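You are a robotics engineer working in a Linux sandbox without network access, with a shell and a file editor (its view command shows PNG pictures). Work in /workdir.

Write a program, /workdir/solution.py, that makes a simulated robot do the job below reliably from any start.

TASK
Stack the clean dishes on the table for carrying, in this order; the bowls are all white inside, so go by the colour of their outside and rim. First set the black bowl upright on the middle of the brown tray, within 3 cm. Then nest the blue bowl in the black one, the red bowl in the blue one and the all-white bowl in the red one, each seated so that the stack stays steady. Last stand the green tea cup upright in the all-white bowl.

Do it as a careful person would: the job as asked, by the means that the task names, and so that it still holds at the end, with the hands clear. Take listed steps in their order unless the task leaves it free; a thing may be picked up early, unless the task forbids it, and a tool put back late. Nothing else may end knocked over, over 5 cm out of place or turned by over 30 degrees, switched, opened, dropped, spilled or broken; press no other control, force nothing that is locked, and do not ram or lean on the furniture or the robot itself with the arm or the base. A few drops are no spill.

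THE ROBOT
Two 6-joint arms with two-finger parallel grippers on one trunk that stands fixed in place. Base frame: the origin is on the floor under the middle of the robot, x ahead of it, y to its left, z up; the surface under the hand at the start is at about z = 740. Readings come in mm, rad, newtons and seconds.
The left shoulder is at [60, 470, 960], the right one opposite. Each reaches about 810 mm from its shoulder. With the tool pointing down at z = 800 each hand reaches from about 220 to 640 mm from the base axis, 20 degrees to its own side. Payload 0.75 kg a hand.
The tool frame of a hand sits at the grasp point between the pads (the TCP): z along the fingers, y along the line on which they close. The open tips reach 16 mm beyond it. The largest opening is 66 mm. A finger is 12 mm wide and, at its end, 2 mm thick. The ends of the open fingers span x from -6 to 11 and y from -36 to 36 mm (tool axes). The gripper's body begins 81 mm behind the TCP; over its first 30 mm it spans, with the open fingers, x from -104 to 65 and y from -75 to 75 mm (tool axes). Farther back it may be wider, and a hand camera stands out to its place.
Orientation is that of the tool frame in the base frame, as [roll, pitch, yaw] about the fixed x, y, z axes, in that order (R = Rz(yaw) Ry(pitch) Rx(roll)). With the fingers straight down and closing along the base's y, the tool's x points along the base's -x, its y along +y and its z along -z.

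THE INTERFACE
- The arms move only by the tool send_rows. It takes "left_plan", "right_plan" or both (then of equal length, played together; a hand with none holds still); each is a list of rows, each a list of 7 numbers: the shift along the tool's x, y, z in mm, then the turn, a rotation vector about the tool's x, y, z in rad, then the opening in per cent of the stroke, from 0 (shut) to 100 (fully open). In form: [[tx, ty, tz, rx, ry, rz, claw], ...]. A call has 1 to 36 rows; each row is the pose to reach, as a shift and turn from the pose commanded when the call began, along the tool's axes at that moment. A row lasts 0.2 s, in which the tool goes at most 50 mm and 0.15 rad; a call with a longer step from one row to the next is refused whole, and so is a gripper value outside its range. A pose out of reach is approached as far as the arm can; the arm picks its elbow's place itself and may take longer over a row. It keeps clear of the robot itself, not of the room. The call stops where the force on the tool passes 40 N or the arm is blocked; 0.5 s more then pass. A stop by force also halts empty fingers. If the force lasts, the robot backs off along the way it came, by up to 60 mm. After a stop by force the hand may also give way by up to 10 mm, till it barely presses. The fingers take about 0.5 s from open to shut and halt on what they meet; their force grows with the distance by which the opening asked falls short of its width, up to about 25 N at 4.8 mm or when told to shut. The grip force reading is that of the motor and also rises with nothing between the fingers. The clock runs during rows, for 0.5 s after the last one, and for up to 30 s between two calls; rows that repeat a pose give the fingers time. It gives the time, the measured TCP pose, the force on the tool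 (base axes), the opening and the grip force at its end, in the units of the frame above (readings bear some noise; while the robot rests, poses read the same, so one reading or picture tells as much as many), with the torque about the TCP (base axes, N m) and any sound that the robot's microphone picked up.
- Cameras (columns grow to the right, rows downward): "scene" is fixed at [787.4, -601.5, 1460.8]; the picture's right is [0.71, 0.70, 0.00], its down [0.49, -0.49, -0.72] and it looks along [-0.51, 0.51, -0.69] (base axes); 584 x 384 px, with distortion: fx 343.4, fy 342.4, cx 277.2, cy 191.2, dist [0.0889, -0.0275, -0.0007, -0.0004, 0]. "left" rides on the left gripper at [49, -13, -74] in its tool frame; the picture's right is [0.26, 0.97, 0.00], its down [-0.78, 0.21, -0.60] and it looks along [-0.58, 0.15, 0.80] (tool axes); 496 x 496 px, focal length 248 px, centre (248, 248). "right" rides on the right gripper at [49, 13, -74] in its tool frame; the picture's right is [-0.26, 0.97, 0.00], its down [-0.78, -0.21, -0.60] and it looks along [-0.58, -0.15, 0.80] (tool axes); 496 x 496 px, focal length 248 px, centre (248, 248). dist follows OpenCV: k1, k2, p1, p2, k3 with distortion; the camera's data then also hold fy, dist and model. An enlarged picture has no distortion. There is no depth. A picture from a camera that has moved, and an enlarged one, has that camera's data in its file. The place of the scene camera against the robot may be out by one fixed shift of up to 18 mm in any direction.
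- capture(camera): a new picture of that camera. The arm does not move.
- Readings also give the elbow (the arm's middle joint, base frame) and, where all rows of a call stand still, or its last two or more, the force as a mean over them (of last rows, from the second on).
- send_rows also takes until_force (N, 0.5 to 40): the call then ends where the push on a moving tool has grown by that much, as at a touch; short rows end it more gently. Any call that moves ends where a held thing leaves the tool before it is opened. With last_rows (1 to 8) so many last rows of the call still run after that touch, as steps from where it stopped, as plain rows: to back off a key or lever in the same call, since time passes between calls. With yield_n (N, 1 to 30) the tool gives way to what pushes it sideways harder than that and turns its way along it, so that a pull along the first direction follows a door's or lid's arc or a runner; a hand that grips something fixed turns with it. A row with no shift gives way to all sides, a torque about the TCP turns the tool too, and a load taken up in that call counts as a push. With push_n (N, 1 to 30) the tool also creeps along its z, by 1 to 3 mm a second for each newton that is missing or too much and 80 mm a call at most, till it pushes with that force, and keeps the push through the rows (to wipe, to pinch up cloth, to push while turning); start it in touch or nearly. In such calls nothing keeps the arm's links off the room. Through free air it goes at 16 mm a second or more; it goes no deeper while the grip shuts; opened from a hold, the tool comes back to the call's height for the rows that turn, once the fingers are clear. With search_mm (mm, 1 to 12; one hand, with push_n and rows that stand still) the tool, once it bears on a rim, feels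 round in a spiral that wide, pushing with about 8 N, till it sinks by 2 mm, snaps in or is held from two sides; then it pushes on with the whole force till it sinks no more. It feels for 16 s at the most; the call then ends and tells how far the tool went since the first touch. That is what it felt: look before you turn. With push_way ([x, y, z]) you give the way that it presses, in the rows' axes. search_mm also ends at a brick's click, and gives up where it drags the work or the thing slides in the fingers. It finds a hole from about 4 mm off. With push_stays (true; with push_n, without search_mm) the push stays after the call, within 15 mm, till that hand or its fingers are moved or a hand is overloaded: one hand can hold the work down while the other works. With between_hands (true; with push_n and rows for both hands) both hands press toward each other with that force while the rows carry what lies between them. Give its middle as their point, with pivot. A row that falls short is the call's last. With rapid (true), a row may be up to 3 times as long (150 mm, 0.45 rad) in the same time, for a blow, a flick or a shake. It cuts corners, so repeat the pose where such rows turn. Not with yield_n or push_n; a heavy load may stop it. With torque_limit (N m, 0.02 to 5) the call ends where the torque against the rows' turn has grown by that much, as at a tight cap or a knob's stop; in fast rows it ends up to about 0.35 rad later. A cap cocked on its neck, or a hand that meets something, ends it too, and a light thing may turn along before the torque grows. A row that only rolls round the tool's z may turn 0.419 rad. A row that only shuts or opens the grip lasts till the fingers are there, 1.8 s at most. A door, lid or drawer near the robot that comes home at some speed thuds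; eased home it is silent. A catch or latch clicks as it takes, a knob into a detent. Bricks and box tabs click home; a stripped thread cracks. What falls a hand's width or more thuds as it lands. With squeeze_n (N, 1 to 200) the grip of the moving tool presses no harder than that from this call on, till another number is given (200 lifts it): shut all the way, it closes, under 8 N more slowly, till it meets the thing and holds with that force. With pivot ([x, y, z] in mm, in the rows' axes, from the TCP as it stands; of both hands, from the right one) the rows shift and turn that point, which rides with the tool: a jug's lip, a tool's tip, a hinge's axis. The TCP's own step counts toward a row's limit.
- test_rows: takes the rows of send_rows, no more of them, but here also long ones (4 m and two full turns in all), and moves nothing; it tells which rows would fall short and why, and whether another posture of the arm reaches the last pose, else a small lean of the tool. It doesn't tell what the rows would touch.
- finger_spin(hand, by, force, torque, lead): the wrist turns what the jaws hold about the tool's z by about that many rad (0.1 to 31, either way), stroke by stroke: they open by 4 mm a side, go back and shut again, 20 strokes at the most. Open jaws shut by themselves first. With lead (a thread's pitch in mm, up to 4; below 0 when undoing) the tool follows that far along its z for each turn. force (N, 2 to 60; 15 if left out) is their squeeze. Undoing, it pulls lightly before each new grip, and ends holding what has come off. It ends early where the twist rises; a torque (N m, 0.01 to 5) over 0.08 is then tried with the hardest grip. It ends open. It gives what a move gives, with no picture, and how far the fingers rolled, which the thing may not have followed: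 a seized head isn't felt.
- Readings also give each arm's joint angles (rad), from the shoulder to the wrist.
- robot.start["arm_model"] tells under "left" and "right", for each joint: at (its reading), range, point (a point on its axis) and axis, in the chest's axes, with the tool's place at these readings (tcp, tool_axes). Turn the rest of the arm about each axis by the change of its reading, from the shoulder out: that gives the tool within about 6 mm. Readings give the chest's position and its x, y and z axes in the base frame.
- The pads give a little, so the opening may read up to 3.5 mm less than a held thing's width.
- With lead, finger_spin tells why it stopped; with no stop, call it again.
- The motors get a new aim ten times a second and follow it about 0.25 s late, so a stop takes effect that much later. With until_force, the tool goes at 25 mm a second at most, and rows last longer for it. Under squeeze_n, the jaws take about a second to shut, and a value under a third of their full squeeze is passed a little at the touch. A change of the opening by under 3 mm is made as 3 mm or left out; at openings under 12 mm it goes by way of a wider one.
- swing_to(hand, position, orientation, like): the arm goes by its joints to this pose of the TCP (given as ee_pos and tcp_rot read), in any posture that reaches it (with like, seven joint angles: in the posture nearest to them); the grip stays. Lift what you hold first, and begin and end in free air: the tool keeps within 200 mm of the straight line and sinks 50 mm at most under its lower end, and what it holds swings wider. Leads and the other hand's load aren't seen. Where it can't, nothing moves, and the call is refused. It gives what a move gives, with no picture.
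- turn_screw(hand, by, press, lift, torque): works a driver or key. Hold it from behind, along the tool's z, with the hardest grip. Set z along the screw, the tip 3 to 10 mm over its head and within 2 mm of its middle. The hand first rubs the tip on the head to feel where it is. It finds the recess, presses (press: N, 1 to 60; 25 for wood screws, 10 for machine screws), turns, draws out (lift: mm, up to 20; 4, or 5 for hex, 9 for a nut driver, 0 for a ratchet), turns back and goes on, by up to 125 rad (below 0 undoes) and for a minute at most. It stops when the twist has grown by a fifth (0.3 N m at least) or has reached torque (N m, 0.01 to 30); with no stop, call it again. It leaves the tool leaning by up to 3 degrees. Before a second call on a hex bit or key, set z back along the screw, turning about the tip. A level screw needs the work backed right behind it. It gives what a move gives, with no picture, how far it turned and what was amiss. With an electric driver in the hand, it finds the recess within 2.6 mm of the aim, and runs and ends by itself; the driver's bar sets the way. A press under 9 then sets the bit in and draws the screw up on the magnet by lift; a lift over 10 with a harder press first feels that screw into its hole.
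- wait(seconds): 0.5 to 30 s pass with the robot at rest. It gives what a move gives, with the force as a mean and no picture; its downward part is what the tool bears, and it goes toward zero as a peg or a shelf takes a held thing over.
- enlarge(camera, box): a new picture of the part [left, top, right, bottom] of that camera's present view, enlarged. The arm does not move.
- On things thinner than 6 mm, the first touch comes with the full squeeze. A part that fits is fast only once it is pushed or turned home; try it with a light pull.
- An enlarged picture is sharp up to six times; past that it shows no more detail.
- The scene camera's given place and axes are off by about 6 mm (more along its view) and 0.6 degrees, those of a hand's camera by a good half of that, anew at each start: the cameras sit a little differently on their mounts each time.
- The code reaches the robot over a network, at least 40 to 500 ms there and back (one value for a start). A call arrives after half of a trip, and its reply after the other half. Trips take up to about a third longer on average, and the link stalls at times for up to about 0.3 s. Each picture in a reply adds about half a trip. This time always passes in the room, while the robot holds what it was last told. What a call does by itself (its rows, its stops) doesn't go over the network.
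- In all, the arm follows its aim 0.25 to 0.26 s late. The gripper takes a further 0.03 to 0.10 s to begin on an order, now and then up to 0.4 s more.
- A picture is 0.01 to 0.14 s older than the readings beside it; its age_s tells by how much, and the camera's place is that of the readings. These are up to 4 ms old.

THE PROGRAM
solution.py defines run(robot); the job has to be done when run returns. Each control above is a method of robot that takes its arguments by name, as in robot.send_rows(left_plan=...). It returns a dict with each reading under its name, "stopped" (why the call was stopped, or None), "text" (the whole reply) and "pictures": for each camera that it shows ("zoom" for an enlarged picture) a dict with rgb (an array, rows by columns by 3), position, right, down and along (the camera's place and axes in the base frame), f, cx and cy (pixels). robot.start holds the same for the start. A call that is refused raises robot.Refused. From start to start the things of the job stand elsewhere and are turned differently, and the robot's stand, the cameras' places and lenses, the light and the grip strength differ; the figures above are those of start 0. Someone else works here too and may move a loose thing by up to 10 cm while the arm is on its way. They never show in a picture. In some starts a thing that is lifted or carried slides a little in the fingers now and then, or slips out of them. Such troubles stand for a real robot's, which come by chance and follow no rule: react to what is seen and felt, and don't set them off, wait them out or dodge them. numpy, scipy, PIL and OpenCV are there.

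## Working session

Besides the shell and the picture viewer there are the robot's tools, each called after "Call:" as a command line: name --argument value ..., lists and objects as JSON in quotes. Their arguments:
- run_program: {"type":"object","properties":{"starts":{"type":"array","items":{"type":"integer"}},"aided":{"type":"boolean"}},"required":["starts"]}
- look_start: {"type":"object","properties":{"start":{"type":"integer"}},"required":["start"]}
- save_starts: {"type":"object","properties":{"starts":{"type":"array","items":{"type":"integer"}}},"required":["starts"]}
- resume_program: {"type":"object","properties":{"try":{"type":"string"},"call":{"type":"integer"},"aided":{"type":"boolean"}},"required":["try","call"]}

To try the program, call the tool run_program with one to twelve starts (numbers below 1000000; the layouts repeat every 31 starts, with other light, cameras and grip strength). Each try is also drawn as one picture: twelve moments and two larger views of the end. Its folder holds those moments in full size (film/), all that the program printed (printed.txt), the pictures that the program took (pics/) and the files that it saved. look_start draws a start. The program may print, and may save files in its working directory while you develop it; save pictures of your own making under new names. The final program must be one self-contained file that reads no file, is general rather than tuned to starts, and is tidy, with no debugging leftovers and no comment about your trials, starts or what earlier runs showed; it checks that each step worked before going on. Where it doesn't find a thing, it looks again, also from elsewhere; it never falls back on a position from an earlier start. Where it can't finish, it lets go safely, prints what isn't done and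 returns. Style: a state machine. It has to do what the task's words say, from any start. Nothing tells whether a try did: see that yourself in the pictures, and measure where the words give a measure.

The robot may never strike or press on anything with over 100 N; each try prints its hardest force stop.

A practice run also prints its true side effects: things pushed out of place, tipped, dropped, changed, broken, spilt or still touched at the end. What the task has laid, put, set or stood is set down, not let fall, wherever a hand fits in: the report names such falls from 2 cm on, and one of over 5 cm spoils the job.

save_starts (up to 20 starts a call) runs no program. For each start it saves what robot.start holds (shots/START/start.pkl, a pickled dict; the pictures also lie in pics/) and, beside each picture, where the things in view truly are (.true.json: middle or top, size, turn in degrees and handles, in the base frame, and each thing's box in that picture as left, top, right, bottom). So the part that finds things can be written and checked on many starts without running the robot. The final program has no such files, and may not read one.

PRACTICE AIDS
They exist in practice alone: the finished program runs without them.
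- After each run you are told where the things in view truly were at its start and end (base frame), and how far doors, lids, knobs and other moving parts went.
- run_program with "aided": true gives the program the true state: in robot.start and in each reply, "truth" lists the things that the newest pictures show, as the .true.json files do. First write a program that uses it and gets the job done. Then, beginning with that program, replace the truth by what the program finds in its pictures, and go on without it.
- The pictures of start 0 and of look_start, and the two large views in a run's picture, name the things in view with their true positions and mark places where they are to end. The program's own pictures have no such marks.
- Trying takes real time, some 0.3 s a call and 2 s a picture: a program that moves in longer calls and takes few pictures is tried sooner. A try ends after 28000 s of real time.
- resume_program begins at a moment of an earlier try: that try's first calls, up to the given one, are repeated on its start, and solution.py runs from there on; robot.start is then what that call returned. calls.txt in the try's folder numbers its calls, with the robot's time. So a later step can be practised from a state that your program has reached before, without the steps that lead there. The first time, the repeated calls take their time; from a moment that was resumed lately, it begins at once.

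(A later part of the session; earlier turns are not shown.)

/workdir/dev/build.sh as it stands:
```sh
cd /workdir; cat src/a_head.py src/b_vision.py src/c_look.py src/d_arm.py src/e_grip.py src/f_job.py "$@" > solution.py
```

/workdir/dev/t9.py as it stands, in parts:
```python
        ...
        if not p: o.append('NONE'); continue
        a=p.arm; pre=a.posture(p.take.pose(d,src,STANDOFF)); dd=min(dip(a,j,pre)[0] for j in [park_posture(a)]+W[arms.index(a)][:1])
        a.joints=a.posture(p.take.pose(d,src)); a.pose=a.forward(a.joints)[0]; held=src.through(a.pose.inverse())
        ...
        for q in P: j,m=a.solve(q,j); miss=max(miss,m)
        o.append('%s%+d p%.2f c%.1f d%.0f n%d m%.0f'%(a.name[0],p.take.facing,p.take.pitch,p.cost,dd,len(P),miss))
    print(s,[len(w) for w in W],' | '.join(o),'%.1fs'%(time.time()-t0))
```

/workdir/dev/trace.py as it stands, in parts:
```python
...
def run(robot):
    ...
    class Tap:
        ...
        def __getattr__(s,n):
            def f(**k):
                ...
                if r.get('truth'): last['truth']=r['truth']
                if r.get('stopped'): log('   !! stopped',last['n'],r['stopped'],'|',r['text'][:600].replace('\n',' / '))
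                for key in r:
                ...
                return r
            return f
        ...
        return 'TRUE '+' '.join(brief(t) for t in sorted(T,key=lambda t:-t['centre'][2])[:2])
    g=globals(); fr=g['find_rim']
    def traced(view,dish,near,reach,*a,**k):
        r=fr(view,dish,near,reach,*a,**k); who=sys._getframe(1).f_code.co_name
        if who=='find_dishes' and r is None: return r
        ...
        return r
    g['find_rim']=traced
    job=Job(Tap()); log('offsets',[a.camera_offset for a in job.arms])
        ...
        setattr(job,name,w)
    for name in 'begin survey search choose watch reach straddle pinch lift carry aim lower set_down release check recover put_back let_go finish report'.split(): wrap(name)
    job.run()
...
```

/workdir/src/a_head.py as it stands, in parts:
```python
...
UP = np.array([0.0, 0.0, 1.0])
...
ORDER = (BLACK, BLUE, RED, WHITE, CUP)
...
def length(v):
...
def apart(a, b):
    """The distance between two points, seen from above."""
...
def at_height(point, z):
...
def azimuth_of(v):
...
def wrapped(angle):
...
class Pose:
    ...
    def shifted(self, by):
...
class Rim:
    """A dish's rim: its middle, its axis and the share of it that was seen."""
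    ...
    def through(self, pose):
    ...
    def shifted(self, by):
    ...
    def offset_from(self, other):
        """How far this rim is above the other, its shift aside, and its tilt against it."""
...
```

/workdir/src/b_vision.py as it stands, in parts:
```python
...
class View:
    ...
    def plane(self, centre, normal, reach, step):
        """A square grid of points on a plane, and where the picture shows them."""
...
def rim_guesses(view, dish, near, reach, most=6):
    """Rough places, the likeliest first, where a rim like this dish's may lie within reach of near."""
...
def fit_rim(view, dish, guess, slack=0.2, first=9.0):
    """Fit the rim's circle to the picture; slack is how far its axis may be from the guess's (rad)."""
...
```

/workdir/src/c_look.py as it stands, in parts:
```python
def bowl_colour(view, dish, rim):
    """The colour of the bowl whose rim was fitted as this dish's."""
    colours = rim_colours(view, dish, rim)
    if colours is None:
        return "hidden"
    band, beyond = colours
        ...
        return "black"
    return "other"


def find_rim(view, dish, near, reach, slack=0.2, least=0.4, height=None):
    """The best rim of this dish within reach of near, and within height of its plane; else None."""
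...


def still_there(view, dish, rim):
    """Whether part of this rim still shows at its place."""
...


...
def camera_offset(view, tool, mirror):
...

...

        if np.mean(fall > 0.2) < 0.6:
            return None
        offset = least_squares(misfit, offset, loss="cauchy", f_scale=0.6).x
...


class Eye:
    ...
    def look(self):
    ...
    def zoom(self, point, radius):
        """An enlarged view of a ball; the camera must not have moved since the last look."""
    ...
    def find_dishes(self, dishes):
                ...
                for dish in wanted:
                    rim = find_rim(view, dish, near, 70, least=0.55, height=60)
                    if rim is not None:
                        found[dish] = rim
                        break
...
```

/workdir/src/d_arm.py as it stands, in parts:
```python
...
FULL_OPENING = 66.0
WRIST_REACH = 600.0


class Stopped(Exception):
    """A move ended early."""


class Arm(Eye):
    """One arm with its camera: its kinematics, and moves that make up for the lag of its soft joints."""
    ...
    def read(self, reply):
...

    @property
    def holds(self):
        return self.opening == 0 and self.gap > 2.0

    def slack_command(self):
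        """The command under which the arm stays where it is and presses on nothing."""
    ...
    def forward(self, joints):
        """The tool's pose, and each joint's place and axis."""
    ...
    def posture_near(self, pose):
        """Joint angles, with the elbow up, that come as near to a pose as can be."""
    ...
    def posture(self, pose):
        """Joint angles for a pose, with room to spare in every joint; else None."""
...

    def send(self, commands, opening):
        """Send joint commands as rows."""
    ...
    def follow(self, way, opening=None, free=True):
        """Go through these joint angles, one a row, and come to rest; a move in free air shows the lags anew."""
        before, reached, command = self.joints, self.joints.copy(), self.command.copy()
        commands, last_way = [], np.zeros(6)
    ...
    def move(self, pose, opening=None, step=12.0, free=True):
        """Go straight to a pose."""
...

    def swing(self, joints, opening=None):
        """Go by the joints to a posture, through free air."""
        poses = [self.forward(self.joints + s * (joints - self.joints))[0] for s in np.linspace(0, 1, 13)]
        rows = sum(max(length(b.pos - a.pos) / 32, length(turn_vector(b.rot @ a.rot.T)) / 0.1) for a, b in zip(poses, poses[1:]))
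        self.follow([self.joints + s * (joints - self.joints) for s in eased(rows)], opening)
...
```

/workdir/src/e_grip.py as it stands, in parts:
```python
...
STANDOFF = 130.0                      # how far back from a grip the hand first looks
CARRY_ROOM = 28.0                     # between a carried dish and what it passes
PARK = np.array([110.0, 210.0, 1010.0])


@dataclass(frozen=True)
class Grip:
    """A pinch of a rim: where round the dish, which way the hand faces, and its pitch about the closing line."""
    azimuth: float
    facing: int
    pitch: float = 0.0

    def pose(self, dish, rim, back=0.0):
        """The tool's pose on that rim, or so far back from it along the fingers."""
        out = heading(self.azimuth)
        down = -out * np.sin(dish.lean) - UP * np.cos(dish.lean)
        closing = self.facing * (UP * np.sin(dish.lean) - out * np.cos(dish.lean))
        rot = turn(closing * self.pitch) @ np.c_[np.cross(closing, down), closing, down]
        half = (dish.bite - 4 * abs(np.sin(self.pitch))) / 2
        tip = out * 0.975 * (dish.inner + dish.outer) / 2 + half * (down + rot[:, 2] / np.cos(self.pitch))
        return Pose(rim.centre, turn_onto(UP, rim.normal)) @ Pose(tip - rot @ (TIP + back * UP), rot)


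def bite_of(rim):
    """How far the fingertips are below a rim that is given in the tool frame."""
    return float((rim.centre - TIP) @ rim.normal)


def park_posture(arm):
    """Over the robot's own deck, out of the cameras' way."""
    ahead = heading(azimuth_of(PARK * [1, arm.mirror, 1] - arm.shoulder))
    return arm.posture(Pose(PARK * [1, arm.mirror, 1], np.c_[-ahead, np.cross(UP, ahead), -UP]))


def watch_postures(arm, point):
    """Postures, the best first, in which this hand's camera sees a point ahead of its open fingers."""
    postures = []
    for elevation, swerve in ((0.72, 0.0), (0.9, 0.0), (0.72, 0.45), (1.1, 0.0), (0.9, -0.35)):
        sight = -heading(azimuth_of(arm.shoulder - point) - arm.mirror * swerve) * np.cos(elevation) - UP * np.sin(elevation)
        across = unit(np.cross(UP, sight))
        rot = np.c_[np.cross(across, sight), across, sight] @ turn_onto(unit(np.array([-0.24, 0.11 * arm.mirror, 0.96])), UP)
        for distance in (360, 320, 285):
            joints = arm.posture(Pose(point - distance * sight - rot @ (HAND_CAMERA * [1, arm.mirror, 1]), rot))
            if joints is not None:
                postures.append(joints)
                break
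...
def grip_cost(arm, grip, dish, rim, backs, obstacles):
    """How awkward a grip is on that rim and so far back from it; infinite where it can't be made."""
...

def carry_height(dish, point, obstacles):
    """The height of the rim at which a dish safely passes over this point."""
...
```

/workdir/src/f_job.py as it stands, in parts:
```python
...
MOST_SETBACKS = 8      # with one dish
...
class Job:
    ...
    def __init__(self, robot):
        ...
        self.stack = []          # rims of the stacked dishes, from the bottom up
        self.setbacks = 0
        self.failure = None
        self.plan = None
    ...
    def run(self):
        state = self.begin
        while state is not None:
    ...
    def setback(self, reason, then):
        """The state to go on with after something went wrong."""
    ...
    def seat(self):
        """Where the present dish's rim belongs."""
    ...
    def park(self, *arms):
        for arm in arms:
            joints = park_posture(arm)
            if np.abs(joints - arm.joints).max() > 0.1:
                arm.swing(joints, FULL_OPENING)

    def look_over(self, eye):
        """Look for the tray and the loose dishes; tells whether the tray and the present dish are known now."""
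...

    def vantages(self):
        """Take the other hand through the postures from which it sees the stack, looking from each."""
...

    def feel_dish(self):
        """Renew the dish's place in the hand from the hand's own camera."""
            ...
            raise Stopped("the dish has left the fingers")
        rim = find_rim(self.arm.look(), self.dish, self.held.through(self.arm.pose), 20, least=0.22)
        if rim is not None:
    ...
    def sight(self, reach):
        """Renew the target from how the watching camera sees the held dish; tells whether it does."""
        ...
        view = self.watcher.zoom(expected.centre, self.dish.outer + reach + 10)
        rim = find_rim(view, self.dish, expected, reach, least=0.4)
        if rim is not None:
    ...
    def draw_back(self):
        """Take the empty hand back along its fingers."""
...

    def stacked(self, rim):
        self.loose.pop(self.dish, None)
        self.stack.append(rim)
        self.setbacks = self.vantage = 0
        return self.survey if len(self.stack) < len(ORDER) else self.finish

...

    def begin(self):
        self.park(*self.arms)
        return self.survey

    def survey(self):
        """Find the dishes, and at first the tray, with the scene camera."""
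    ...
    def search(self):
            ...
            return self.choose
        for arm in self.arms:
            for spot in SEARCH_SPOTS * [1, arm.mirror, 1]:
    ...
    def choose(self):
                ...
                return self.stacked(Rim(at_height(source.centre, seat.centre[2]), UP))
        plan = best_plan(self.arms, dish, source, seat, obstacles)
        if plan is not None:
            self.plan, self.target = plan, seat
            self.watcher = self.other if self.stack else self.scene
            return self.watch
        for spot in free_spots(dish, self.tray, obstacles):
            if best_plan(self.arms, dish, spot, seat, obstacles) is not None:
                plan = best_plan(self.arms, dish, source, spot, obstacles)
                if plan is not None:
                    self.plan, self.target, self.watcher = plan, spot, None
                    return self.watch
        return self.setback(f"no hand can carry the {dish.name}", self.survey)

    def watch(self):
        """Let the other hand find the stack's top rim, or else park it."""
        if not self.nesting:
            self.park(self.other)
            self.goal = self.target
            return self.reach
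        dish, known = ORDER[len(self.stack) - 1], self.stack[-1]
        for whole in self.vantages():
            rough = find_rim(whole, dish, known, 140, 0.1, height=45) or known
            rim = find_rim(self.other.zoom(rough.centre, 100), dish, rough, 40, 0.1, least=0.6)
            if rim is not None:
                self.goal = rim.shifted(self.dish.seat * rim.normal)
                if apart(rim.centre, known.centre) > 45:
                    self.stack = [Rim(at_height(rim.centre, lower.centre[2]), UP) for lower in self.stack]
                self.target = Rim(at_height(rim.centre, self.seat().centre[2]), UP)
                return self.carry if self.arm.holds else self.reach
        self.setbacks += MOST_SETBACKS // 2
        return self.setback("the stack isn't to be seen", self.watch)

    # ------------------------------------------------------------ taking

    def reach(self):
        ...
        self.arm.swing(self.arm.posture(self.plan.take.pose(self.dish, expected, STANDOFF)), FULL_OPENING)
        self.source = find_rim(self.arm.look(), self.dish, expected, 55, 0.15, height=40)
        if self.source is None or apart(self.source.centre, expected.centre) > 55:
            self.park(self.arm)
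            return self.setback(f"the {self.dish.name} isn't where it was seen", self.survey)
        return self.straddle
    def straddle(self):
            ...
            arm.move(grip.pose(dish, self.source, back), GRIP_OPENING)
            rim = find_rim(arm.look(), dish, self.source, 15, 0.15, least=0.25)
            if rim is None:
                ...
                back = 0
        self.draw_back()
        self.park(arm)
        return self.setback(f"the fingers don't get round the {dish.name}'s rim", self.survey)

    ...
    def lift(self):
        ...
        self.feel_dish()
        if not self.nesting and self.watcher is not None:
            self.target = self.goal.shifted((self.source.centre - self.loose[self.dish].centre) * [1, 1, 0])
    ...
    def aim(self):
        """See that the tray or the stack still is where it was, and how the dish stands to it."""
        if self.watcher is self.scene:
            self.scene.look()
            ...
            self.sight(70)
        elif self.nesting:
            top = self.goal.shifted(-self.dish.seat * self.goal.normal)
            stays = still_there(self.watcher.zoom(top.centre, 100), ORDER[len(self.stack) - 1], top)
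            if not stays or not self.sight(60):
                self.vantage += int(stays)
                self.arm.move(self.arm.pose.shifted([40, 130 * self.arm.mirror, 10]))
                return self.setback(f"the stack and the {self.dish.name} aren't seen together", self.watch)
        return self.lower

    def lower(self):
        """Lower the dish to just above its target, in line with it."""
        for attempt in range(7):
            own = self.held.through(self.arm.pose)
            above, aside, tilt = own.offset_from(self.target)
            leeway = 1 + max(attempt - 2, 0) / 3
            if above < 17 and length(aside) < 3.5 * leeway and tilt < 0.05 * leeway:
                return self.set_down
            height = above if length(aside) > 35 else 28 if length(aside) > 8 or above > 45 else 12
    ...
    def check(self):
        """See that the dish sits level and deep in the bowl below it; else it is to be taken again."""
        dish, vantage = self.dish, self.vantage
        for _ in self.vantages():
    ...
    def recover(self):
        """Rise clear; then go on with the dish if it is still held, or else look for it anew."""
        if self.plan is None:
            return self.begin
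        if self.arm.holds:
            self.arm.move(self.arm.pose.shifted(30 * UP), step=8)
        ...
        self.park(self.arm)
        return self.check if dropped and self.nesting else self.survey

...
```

View /workdir/dev/m.png

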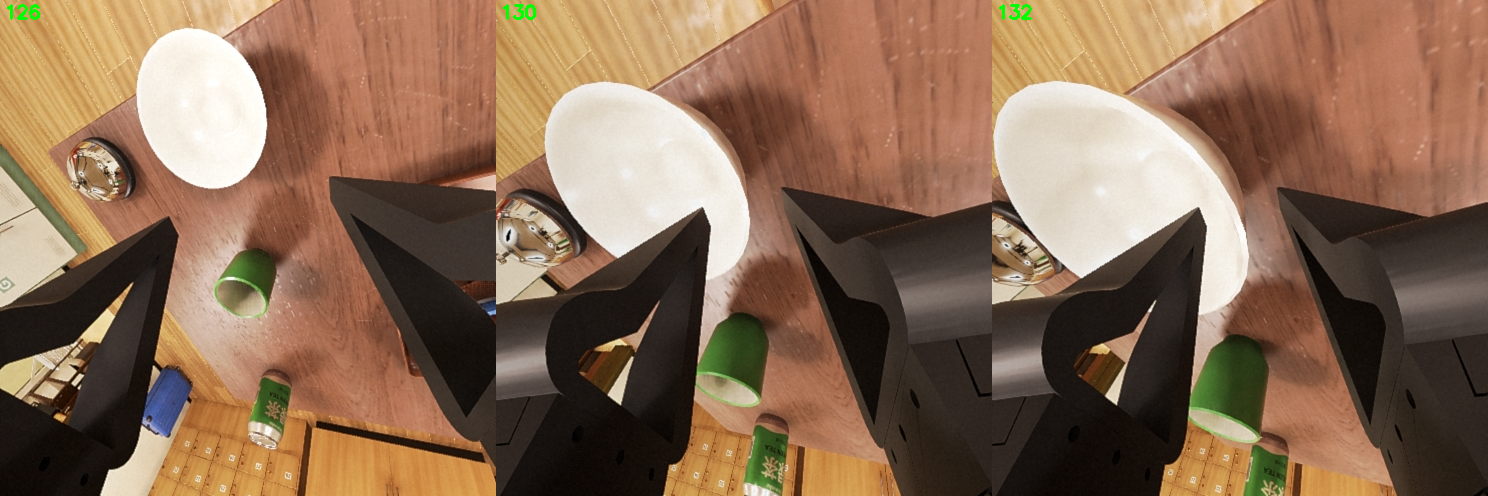

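```bash
cd /workdir && python - <<'E'
s=open('src/c_look.py').read()
a=s.index('def find_rim'); b=s.index('def still_there')
s=s[:a]+'''def rims_near(view, dish, near, reach, slack, least, height):
    """Rims of this dish's size within reach of near, and within height of its plane."""
    for guess in [near] + rim_guesses(view, dish, near, reach, 4):
        rim = fit_rim(view, dish, guess, slack)
        if rim is not None and rim.seen >= least:
            above, aside, tilt = rim.offset_from(near)
            if abs(above) < height and length(aside) < 1.3 * reach and tilt < 2.5 * slack + 0.05:
                yield rim


def most_seen(rims):
    best = None
    for rim in rims:
        if best is None or rim.seen > best.seen:
            best = rim
        if best.seen > 0.7:
            break
    return best


def find_rim(view, dish, near, reach, height, slack=0.2, least=0.55):
    """The rim of the dish of this colour within reach of near; else None."""
    return most_seen(rim for rim in rims_near(view, dish, near, reach, slack, least, height)
                     if dish.is_cup or bowl_colour(view, dish, rim) == dish.colour)


def follow_rim(view, dish, near, reach, least):
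    """The rim of a dish that is known to be close to near, and may be mostly hidden; else None."""
    return most_seen(rims_near(view, dish, near, reach, 0.2, least, reach))


'''+s[b:]
s=s.replace('find_rim(view, dish, near, 70, least=0.55, height=60)','find_rim(view, dish, near, 70, 60)')
s=s.replace('''        return "hidden"''','''        return None''').replace('''    return "other"''','''    return None''').replace('''was fitted as this dish's."""''','''was fitted as this dish's; None where it can't be told."""''')
open('src/c_look.py','w').write(s)

s=open('src/d_arm.py').read()
s=s.replace('''WRIST_REACH = 600.0
''','''WRIST_REACH = 600.0

# Balls (x, y, z, radius in the tool frame) that amply cover a hand with its camera, and a dish in it.
HAND_HULL = np.array([[0, 0, -5, 42], [0, 0, -55, 56], [49, 0, -74, 35], [-62, 0, -115, 52], [30, 0, -115, 52],
                      [0, 45, -110, 45], [0, -45, -110, 45], [0, 0, -165, 58]], float)
DISH_HULL = np.array([[0, 50, 35, 65], [0, -50, 35, 65]], float)
LINK_RADIUS = 52.0
''')
s=s.replace('''    def slack_command(self):''','''    @property
    def other(self):
        return self.both[1 - self.both.index(self)]

    def slack_command(self):''')
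s=s.replace('''    def send(self, commands, opening):''','''    def hull(self, joints, loaded):
        """Balls that cover the forearm and the hand in that posture."""
        pose, places, _ = self.forward(joints)
        hand = np.vstack([HAND_HULL, DISH_HULL]) if loaded else HAND_HULL
        forearm = np.linspace(places[2], places[4], 7)
        return np.r_[np.c_[hand[:, :3] @ pose.rot.T + pose.pos, hand[:, 3]], np.c_[forearm, np.full(7, LINK_RADIUS)]]

    def room(self, way, others_joints=None, loaded=False):
        """The least room between this arm, in these postures, and the other arm."""
        other = self.other.hull(self.other.joints if others_joints is None else others_joints, self.other.holds)
        own = np.vstack([self.hull(joints, loaded or self.holds) for joints in way])
        return float(np.min(np.linalg.norm(own[:, None, :3] - other[:, :3], axis=-1) - own[:, 3:] - other[:, 3]))

    def send(self, commands, opening):''')
s=s.replace('''        before, reached, command = self.joints''','''        if self.room(way) < min(10.0, self.room([self.joints]) - 3):
            raise Stopped("the other arm is in the way")
        before, reached, command = self.joints''')
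open('src/d_arm.py','w').write(s)

s=open('src/e_grip.py').read()
a=s.index('@dataclass\nclass Plan'); b=s.index('def carry_height')
s=s[:a]+'''@dataclass
class Plan:
    arm: Arm
    take: Grip
    leave: Grip
    cost: float

    def way(self, dish, source, target):
        """Postures that the arm passes from here on, roughly."""
        poses = [] if self.arm.holds else [self.take.pose(dish, source, back) for back in (STANDOFF, 0)]
        poses += [self.leave.pose(dish, target.shifted(height * UP)) for height in (100, 0)]
        stops = [self.arm.joints] + [self.arm.posture_near(pose) for pose in poses]
        return np.vstack([np.linspace(a, b, 7) for a, b in zip(stops, stops[1:])])


def arm_plan(arm, dish, source, target, obstacles, tried):
    """The easiest grips with which this arm takes the dish at source and leaves it at target; else None."""
    toward_source, toward_target = (azimuth_of(arm.shoulder - rim.centre) for rim in (source, target))
    by_source, by_target = ([o for o in obstacles if apart(o.top, rim.centre) > 40] for rim in (source, target))

    def take_cost(grip):
        repeats = sum(g.facing == grip.facing and abs(wrapped(g.azimuth - grip.azimuth)) < 0.3 for g in tried)
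        return (0.15 * abs(grip.azimuth - toward_source) + 0.7 * repeats
                + grip_cost(arm, grip, dish, source, (0, STANDOFF), by_source))

    def leave_cost(grip):
        return (0.8 * abs(grip.azimuth - toward_target) + grip_cost(arm, grip, dish, target, (0,), by_target)
                + grip_cost(arm, grip, dish, target.shifted(70 * UP), (0,), by_target) / 2)

    best = None
    for pitch in (0.0, 0.25, -0.25, 0.5, -0.5, 0.75, -0.75):
        if best is not None and best.cost < 4 * abs(pitch):
            break
        for facing in (arm.mirror, -arm.mirror):
            take = min((Grip(toward_source + a, facing, pitch) for a in np.radians(np.arange(-150, 181, 30))), key=take_cost)
            leave = min((Grip(toward_target + a, facing, pitch) for a in np.radians(np.arange(-75, 76, 25))), key=leave_cost)
            plan = Plan(arm, take, leave, take_cost(take) + leave_cost(leave) + 4 * abs(pitch))
            if np.isfinite(plan.cost) and (best is None or plan.cost < best.cost - 0.05):
                if arm.room(plan.way(dish, source, target), park_posture(arm.other), loaded=True) > ARM_ROOM:
                    best = plan
    return best


def best_plan(arms, dish, source, target, obstacles, tried=()):
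    """The easiest plan of either arm; grips that were tried before count as harder."""
    plans = [arm_plan(arm, dish, source, target, obstacles, tried) for arm in arms]
    return min((plan for plan in plans if plan is not None), key=lambda plan: plan.cost, default=None)


'''+s[b:]
s=s.replace('PARK = np','ARM_ROOM = 30.0                       # between the two arms\nPARK = np')
open('src/e_grip.py','w').write(s)

s=open('src/f_job.py').read()
def rep(a,b,n=1):
    global s
    assert s.count(a)>=1,a
    s=s.replace(a,b)
rep('''        self.setbacks = 0
        self.failure''','''        self.tried = []          # grips that were chosen for the present dish
        self.setbacks = 0
        self.failure''')
rep('state = self.begin','state = self.survey')
rep('''    @property
    def other(self):
        return self.arms[1 - self.arms.index(self.arm)]

''','')
rep('''        for arm in arms:
            joints = park_posture(arm)
            if np.abs(joints - arm.joints).max() > 0.1:
                arm.swing(joints, FULL_OPENING)
''','''        """Park these arms, first the one that has the most room for it."""
        for arm in sorted(arms, key=lambda arm: -arm.room(np.linspace(arm.joints, park_posture(arm), 8)[1:])):
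            arm.swing(park_posture(arm), FULL_OPENING)
''')
a=s.index('    def vantages(self)'); b=s.index('    def feel_dish')
s=s[:a]+'''    def clear_postures(self, way):
        """Postures in which the watching hand sees the stack and is out of that way of the working arm."""
        postures = watch_postures(self.watcher, self.stack[-1].centre + 15 * UP)
        return [joints for joints in postures if self.arm.room(way, joints, loaded=True) > ARM_ROOM]

    def looks_from(self, postures):
        """Let the watching hand look from one posture after another."""
        for _ in postures:
            self.watcher.swing(postures[self.vantage % len(postures)], FULL_OPENING)
            yield self.watcher.look()
            self.vantage += 1

'''+s[b:]
rep('find_rim(self.arm.look(), self.dish, self.held.through(self.arm.pose), 20, least=0.22)','follow_rim(self.arm.look(), self.dish, self.held.through(self.arm.pose), 20, 0.22)')
rep('find_rim(view, self.dish, expected, reach, least=0.4)','follow_rim(view, self.dish, expected, reach, 0.4)')
rep('''        self.setbacks = self.vantage = 0
''','''        self.tried, self.setbacks, self.vantage = [], 0, 0
''')
rep('''    def begin(self):
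        self.park(*self.arms)
        return self.survey

''','')
rep('''        self.loose.pop(self.dish, None)
        if not self.stack:
            self.tray = None''','''        self.park(*self.arms)
        self.loose.pop(self.dish, None)
        if not self.stack:
            self.tray = None''')
rep('''        self.park(*self.arms)
        if self.look_over(self.scene):
            return self.choose
        for arm in self.arms:''','''        for arm in self.arms:''')
rep('''        plan = best_plan(self.arms, dish, source, seat, obstacles)
        if plan is not None:
            self.plan, self.target = plan, seat
            self.watcher = self.other if self.stack else self.scene
            return self.watch
''','''        plan = best_plan(self.arms, dish, source, seat, obstacles, self.tried)
        if plan is not None:
            return self.adopt(plan, seat, plan.arm.other if self.stack else self.scene)
''')
rep('''                plan = best_plan(self.arms, dish, source, spot, obstacles)
                if plan is not None:
                    self.plan, self.target, self.watcher = plan, spot, None
                    return self.watch
''','''                plan = best_plan(self.arms, dish, source, spot, obstacles, self.tried)
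                if plan is not None:
                    return self.adopt(plan, spot, None)
''')
rep('''    def stacked(self, rim):''','''    def adopt(self, plan, target, watcher):
        self.plan, self.target, self.watcher = plan, target, watcher
        self.tried.append(plan.take)
        self.goal = None if self.nesting else target
        return self.watch if self.nesting else self.reach

    def stacked(self, rim):''')
a=s.index('    def watch(self)'); b=s.index('    # ------------------------------------------------------------ taking')
s=s[:a]+'''    def watch(self):
        """Let the other hand find the stack's top rim; where it would be in the way, it comes later."""
        postures = self.clear_postures(self.plan.way(self.dish, self.loose[self.dish], self.target))
        if not postures and not self.arm.holds:
            return self.reach
        dish, known = ORDER[len(self.stack) - 1], self.stack[-1]
        for whole in self.looks_from(postures):
            rough = follow_rim(whole, dish, known, 30, 0.6) or find_rim(whole, dish, known, 140, 45, 0.1) or known
            rim = find_rim(self.watcher.zoom(rough.centre, 100), dish, rough, 40, 40, 0.1, 0.6)
            if rim is not None:
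                self.goal = rim.shifted(self.dish.seat * rim.normal)
                if apart(rim.centre, known.centre) > 45:
                    self.stack = [Rim(at_height(rim.centre, lower.centre[2]), UP) for lower in self.stack]
                self.target = Rim(at_height(rim.centre, self.seat().centre[2]), UP)
                return self.carry if self.arm.holds else self.reach
        self.setbacks += MOST_SETBACKS // 2
        return self.setback("the stack isn't to be seen", self.watch)

'''+s[b:]
rep('''        self.source = find_rim(self.arm.look(), self.dish, expected, 55, 0.15, height=40)
        if self.source is None or apart(self.source.centre, expected.centre) > 55:
            self.park(self.arm)
''','''        self.source = find_rim(self.arm.look(), self.dish, expected, 45, 40, 0.15, 0.45)
        if self.source is None:
''')
rep('''            rim = find_rim(arm.look(), dish, self.source, 15, 0.15, least=0.25)''','''            rim = follow_rim(arm.look(), dish, self.source, 15, 0.25 if back == 0 else 0.45)''')
rep('''        self.draw_back()
        self.park(arm)
''','''        self.draw_back()
''')
rep('''        self.draw_back()
        self.park(self.arm)
        return self.setback(f"the fingers missed''','''        self.draw_back()
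        return self.setback(f"the fingers missed''')
rep("if not self.nesting and self.watcher is not None:","if self.watcher is self.scene:")
a=s.index('        elif self.nesting:\n            top'); b=s.index('    def lower(self)')
s=s[:a]+'''        elif self.nesting:
            if self.goal is None:
                return self.step_aside
            top = self.goal.shifted(-self.dish.seat * self.goal.normal)
            if not still_there(self.watcher.zoom(top.centre, 100), ORDER[len(self.stack) - 1], top):
                return self.setback("the stack isn't where it was seen", self.step_aside)
            if not self.sight(60):
                self.vantage += 1
                return self.setback(f"the {self.dish.name} isn't to be seen over the stack", self.step_aside)
        return self.lower

    def step_aside(self):
        """Take the dish out of the way, so that the other hand can see the stack."""
        self.arm.move(self.arm.pose.shifted([30, 125 * self.arm.mirror, 10]))
        return self.watch

'''+s[b:]
a=s.index('        dish, vantage = self.dish'); b=s.index('        if rim is not None:\n            above, aside, tilt = rim.offset_from(self.goal)')
s=s[:a]+'''        dish = self.dish
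        rim = find_rim(self.watcher.zoom(self.goal.centre, 115), dish, self.goal, 50, 50)
'''+s[b:]
rep('''        if self.plan is None:
            return self.begin
''','''        if self.plan is None:
            return self.survey
''')
rep("if dropped and self.nesting else","if dropped and self.nesting and self.goal else")
open('src/f_job.py','w').write(s)

s=open('src/d_arm.py').read()
rep('''        poses = [self.forward(self.joints + s * (joints - self.joints))[0] for s in np.linspace(0, 1, 13)]
''','''        if np.abs(joints - self.joints).max() < 0.06 and opening == self.opening:
            return
        poses = [self.forward(between)[0] for between in np.linspace(self.joints, joints, 13)]
''')
rep('def swing(self, joints, opening=None):','def swing(self, joints, opening):')
rep('"""Go by the joints to a posture, through free air."""','"""Go by the joints to a posture, through free air, unless the arm is there."""')
open('src/d_arm.py','w').write(s)

s=open('dev/trace.py').read()
rep("""    g=globals(); fr=g['find_rim']
    def traced(view,dish,near,reach,*a,**k):
        r=fr(view,dish,near,reach,*a,**k); who=sys._getframe(1).f_code.co_name""","""    g=globals()
    def traced(fr,view,dish,near,reach,*a,**k):
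        r=fr(view,dish,near,reach,*a,**k); who=sys._getframe(2).f_code.co_name""")
rep("""    g['find_rim']=traced""","""    for nm in('find_rim','follow_rim'): g[nm]=lambda *a,_f=g[nm],**k:traced(_f,*a,**k)""")
rep("'begin survey","'step_aside survey")
rep("r['text'][:600]","r['text'][:0]")
open('dev/trace.py','w').write(s)
s=open('dev/t9.py').read()
rep("""        a=p.arm; pre""","""        a=p.arm
        for b in arms: b.joints=park_posture(b)
        way=p.way(d,src,tg); rooms=[int(a.room(way,j,True)) for j in W[arms.index(a.other)]]
        pre""")
rep("'%s%+d p%.2f c%.1f d%.0f n%d m%.0f'%(a.name[0],p.take.facing,p.take.pitch,p.cost,dd,len(P),miss)","'%s p%.2f %s'%(a.name[0],p.take.pitch,rooms if k else int(a.room(way,None,True)))")
open('dev/t9.py','w').write(s)
E
sh dev/build.sh dev/trace.py; python dev/t9.py; grep -v find_dishes runs/011_start8/trace.txt | cut -c1-200 | sed -n 3,36p;  grep find_dishes runs/011_start8/trace.txt | grep black
```

```text
[array([ 1.38, -0.29,  2.05, -0.  ,  1.39, -0.  ]), array([ 1.38, -0.29,  2.05,  0.  ,  1.39, -0.  ])]
0 [5, 5] l p0.00 125 | r p0.00 [111, 82, 116, 43, 47] | l p0.00 [106, 80, 107, 39, 45] | r p0.00 [99, 71, 99, 31, 43] | r p0.25 [51, 16, 75, -22, -13] 2.8s
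1 [4, 5] l p0.00 108 | r p0.00 [10, -16, 56, -44] | r p0.00 [-83, -71, -76, -71] | r p0.00 [75, 38, 99, 4] | r p0.00 [24, -19, 39, -35] 2.0s
2 [5, 5] l p0.00 153 | r p0.00 [105, 76, 116, 42, 41] | l p0.00 [105, 75, 107, 37, 39] | r p0.00 [99, 72, 99, 35, 38] | r p0.50 [77, 56, 78, 40, 44] 3.4s
3 [5, 5] l p0.00 103 | r p0.00 [111, 81, 116, 44, 49] | l p0.00 [106, 81, 107, 40, 47] | r p0.00 [99, 80, 99, 38, 45] | r p0.50 [49, 32, 69, 17, 22] 3.4s
4 [5, 5] l p0.00 172 | r p0.00 [115, 86, 116, 45, 52] | l p0.00 [106, 84, 107, 41, 50] | r p0.00 [99, 81, 99, 39, 49] | l p0.25 [56, 19, 77, -20, -8] 3.3s
5 [5, 5] l p0.00 106 | r p0.00 [114, 85, 116, 45, 51] | l p0.00 [106, 84, 107, 41, 50] | r p0.00 [99, 80, 99, 39, 48] | r p0.25 [52, 7, 63, -42, -9] 3.3s
6 [5, 5] l p0.00 194 | r p0.00 [122, 94, 120, 50, 78] | l p0.00 [106, 71, 107, 20, 42] | r p0.00 [99, 81, 99, 39, 49] | l p0.25 [47, 8, 61, -41, -8] 2.8s
7 [5, 5] l p0.00 133 | r p0.00 [115, 91, 116, 48, 62] | l p0.00 [106, 89, 107, 43, 60] | r p0.00 [99, 81, 100, 42, 59] | r p0.25 [66, 26, 79, -17, 0] 3.1s
8 [5, 4] l p0.00 194 | l p0.00 [-92, -78, -31, -98] | l p0.00 [57, 20, 88, -19] | r p0.50 [103, 84, 100, 52, 72] | l p0.50 [12, -32, 23, -54] 3.6s
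9 [5, 5] l p0.00 81 | r p0.00 [114, 83, 116, 45, 52] | l p0.00 [106, 84, 107, 41, 50] | r p0.00 [99, 73, 99, 32, 48] | r p0.25 [54, 31, 52, -8, 12] 3.3s
10 [5, 5] l p0.00 155 | r p0.00 [98, 69, 116, 39, 33] | l p0.00 [97, 68, 107, 35, 31] | r p0.00 [97, 66, 99, 32, 30] | r p0.50 [37, 22, 65, 8, 10] 3.2s
11 [5, 5] l p0.00 107 | r p0.00 [115, 91, 116, 48, 64] | l p0.00 [107, 90, 107, 44, 62] | r p0.00 [99, 81, 100, 42, 60] | r p0.00 [81, 45, 80, -1, 19] 3.1s
12 [5, 5] l p0.00 140 | r p0.00 [115, 89, 116, 46, 56] | l p0.00 [106, 87, 107, 42, 54] | r p0.00 [99, 81, 99, 40, 52] | r p0.00 [75, 39, 80, -9, 13] 3.7s
13 [5, 5] l p0.00 128 | r p0.00 [115, 90, 116, 47, 59] | l p0.00 [106, 88, 107, 43, 58] | r p0.00 [99, 77, 99, 38, 55] | l p0.25 [86, 66, 81, 31, 67] 3.7s
14 [5, 5] l p0.00 194 | r p0.00 [122, 94, 120, 50, 77] | l p0.00 [105, 67, 107, 18, 40] | r p0.00 [99, 81, 99, 38, 48] | l p0.50 [27, 16, 44, -11, 14] 3.7s
15 [5, 5] l p0.00 176 | r p0.00 [122, 95, 120, 51, 81] | l p0.00 [106, 87, 107, 42, 55] | r p0.00 [99, 81, 99, 40, 53] | l p0.25 [61, 27, 80, -17, -4] 3.5s
16 [5, 5] l p0.00 99 | r p0.00 [115, 87, 116, 46, 56] | l p0.00 [106, 88, 107, 42, 55] | r p0.00 [99, 80, 99, 39, 53] | r p0.25 [35, -2, 45, -55, -21] 2.9s
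17 [5, 5] l p0.00 173 | r p0.00 [106, 77, 116, 42, 41] | l p0.00 [105, 75, 107, 38, 40] | r p0.00 [99, 74, 99, 35, 38] | l p0.50 [35, 7, 63, -39, -31] 3.1s
18 [5, 5] l p0.00 139 | r p0.00 [122, 93, 120, 50, 76] | l p0.00 [106, 81, 107, 40, 48] | r p0.00 [99, 81, 99, 38, 47] | l p0.50 [48, 31, 49, 3, 13] 2.9s
19 [5, 5] l p0.00 189 | r p0.00 [122, 89, 121, 46, 65] | l p0.00 [99, 69, 107, 36, 33] | r p0.00 [99, 68, 99, 34, 32] | l p0.50 [8, 0, 38, -21, -4] 3.1s
SURVEY #2 t9
CHOOSE #9 t9
    black left az 252/186 f1 p0.00 c1.0 tray [376.5 168.1 760. ] cans [array([664., 360., 862.])] shift [ 0.   0.  -3.8]
WATCH #9 t9
REACH #9 t9
   #11 reach black [313. 400. 805.] d[ 5. 10.  4.] n2.7 s0.85  TRUE [303 398 771]t0y-83
STRADDLE #11 t17
   #13 straddle black [311. 396. 802.] d[-2. -3. -3.] n2.1 s0.78 togo [ 0.9 -4.7 31.4] TRUE [303 398 771]t0y-83
   #15 straddle black [310. 395. 801.] d[-0. -1. -1.] n1.8 s0.68 togo [-0.9 -1.2 -0.9] TRUE [303 398 771]t0y-83
PINCH #15 t22
   F [ 0.4 -3.9  7.1] gap 3.4 z 802.3
LIFT #16 t24
   #18 feel_dish black [310. 395. 821.] d[ 2. -2. -0.] n2.4 s0.55 gap 3.4 bite 11.9 [ 0.8 50.3 18.5] [ -1.   16.3 -54.9] TRUE [302 398 790]t2y-86
CARRY #18 t25
   #20 feel_dish black [375. 171. 843.] d[ 0. -0. -0.] n1.8 s0.62 gap 3.4 bite 11.9 [ 0.7 50.3 18.8] [ -1.1  16.5 -54.9] TRUE [372 177 812]t2y-151
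AIM #20 t30
   #25 sight black [379. 169. 842.] d[ 6.  2. -1.] n1.7 s0.78 above 37.1 aside [2.9 0.8] tilt 1.7 F [-5.8  9.6  0.9] TRUE [372 176 812]t2y-152
LOWER #25 t30
   #27 sight black [376. 170. 815.] d[ 1.  2. -1.] n0.1 s0.88 above 9.9 aside [-0.1  2. ] tilt 0.1 F [ 0.8 -1.2  4.9] TRUE [371 179 786]t0y-151
SET_DOWN #27 t33
   F [-3.5  9.2 -2.1] gap 3.4 z 806.2
RELEASE #33 t40
SURVEY #37 t50
CHOOSE #44 t50
    blue left az 252/186 f1 p0.00 c1.0 tray [377.5 168.3 760. ] cans [array([664., 368., 862.])] shift [ 0.  0. -4.]
SURVEY #44 t50
CHOOSE #53 t50
    blue left az 115/187 f1 p0.00 c0.7 tray [377.5 168.3 760. ] cans [array([664., 368., 862.])] shift [ 0.   0.  -3.8]
WATCH #53 t50
   #55 watch black NONE  TRUE [373 177 775]t0y-151
   #56 watch black [372. 160. 787.] d[ -7.  -9. -18.] n2.8 s0.89  TRUE [373 177 775]t0y-151
REACH #56 t60
   !! stopped 57 stopped in row 13 (left hand): the force on the tool passed its limit at 40 N (the readings are from after the stop) (hand on the other arm); the commanded pose is now the measured on
   SETBACK a move was stopped (stopped in row 13 (left hand): the force on the tool passed its limit at 40 N (the readings are from after the stop) (hand on the other arm); the commanded pose is now t
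   #4 find_dishes black [308. 390. 804.] d[ -4.  -4. -12.] n0.1 s1.00  TRUE [303 398 771]t0y-83
   #41 find_dishes black [379. 169. 803.] d[ -4.  -7. -12.] n0.1 s1.00  TRUE [373 177 775]t0y-151
```

```bash
cd /workdir && ls . src dev runs && wc -l src/* && cat src/a_head.py
```

```text
.:
dev
pics
runs
shots
solution.py
src
start0

dev:
build.sh
exp1.py
fing.py
fric.py
geo.py
kin.py
lib.py
m.png
m0.png
m1.png
m2.png
mont.py
prof.py
t1.py
t2.py
t3.py
t4.py
t5.py
t6.py
t7.py
t8.py
t9.py
trace.py
ts.npy

runs:
002_start7
003_start7
004_start3
004_start7
005_start0
005_start1
005_start12
005_start13
005_start14
005_start15
005_start17
005_start2
005_start4
005_start5
005_start6
005_start8
006_start7
007_start7
008_start7
009_start7
010_start7
011_start0
011_start14
011_start3
011_start8

src:
a_head.py
b_vision.py
c_look.py
d_arm.py
e_grip.py
f_job.py
  163 src/a_head.py
  265 src/b_vision.py
  166 src/c_look.py
  232 src/d_arm.py
  173 src/e_grip.py
  371 src/f_job.py
 1370 total
"""Stack four bowls on the middle of a tray and stand a tea cup in the top one.

Each dish is pinched by its rim.  The hand's own camera guides the grip, and the other
hand's camera watches the dish and the stack while it is lowered.  Lengths are in mm.
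"""
from dataclasses import dataclass, replace

import cv2
import numpy as np
from scipy.ndimage import gaussian_filter, map_coordinates, maximum_filter
from scipy.optimize import least_squares
from scipy.spatial.transform import Rotation

UP = np.array([0.0, 0.0, 1.0])
TABLE_Z = 740.0
TABLE_MIDDLE = np.array([480.0, 0.0, TABLE_Z])
TABLE_REACH = 560.0
TRAY_HALF = np.array([148.0, 98.0])
TRAY_HEIGHT = 20.0
TRAY_FLOOR = 4.5
CAN_HEIGHT, CAN_RADIUS = 122.0, 33.0


@dataclass(frozen=True)
class Dish:
    """A round dish: its measures and how it is held."""
    name: str
    colour: str
    height: float = 60.5
    outer: float = 57.9        # radii of the rim
    inner: float = 54.1
    lean: float = 0.28         # of the wall below the rim, from upright (rad)
    bite: float = 12.0         # how far the fingertips go below the rim
    seat: float = 17.0         # how far the rim stands above that of the bowl which it is set in

    @property
    def is_cup(self):
        return self.colour == "green"

    @property
    def edge(self):
        """Radius of the rim's edge that shows best."""
        return self.outer if self.colour == "white" else self.inner


BLACK = Dish("black bowl", "black")
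BLUE = Dish("blue bowl", "blue")
RED = Dish("red bowl", "red")
WHITE = Dish("all-white bowl", "white")
CUP = Dish("green tea cup", "green", height=74.5, outer=34.8, inner=31.0, lean=0.05, bite=18.0, seat=24.5)
ORDER = (BLACK, BLUE, RED, WHITE, CUP)


# ---------------------------------------------------------------- geometry

def unit(v):
    return v / np.maximum(np.linalg.norm(v, axis=-1, keepdims=True), 1e-9)


def length(v):
    return float(np.linalg.norm(v))


def apart(a, b):
    """The distance between two points, seen from above."""
    return length((a - b)[:2])


def at_height(point, z):
    return np.r_[point[:2], z]


def turn(vector):
    return cv2.Rodrigues(np.array(vector, float))[0]


def turn_vector(matrix):
    return Rotation.from_matrix(matrix).as_rotvec()


def angle_between(a, b):
    return float(np.arctan2(length(np.cross(a, b)), np.dot(a, b)))


def turn_onto(a, b):
    """The shortest rotation that takes direction a to direction b."""
    return turn(unit(np.cross(a, b)) * angle_between(a, b))


def heading(azimuth):
    return np.array([np.cos(azimuth), np.sin(azimuth), 0.0])


def azimuth_of(v):
    return float(np.arctan2(v[1], v[0]))


def wrapped(angle):
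    return (angle + np.pi) % (2 * np.pi) - np.pi


def spokes(normal, count):
    """Unit vectors evenly round the normal."""
    a = np.linspace(0, 2 * np.pi, count, endpoint=False)
    return np.c_[np.cos(a), np.sin(a), 0 * a] @ turn_onto(UP, normal).T


@dataclass
class Pose:
    pos: np.ndarray
    rot: np.ndarray

    def __matmul__(self, other):
        return Pose(self.pos + self.rot @ other.pos, self.rot @ other.rot)

    def inverse(self):
        return Pose(-self.rot.T @ self.pos, self.rot.T)

    def shifted(self, by):
        return Pose(self.pos + by, self.rot)

    def turned(self, rot, pivot):
        return Pose(pivot + rot @ (self.pos - pivot), rot @ self.rot)


@dataclass
class Rim:
    """A dish's rim: its middle, its axis and the share of it that was seen."""
    centre: np.ndarray
    normal: np.ndarray
    seen: float = 0.0

    def through(self, pose):
        return Rim(pose.pos + pose.rot @ self.centre, pose.rot @ self.normal, self.seen)

    def shifted(self, by):
        return Rim(self.centre + by, self.normal, self.seen)

    def onto(self, other):
        """The motion that lays this rim on the other."""
        rot = turn_onto(self.normal, other.normal)
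        return Pose(other.centre - rot @ self.centre, rot)

    def offset_from(self, other):
        """How far this rim is above the other, its shift aside, and its tilt against it."""
        above = (self.centre - other.centre) @ other.normal
        return above, self.centre - other.centre - above * other.normal, angle_between(self.normal, other.normal)


@dataclass
class Tray:
    """The middle of the tray's rim and the heading of its long side."""
    centre: np.ndarray
    yaw: float


@dataclass
class Obstacle:
    """An upright cylinder: the middle of its top and its radius."""
    top: np.ndarray
    radius: float
```

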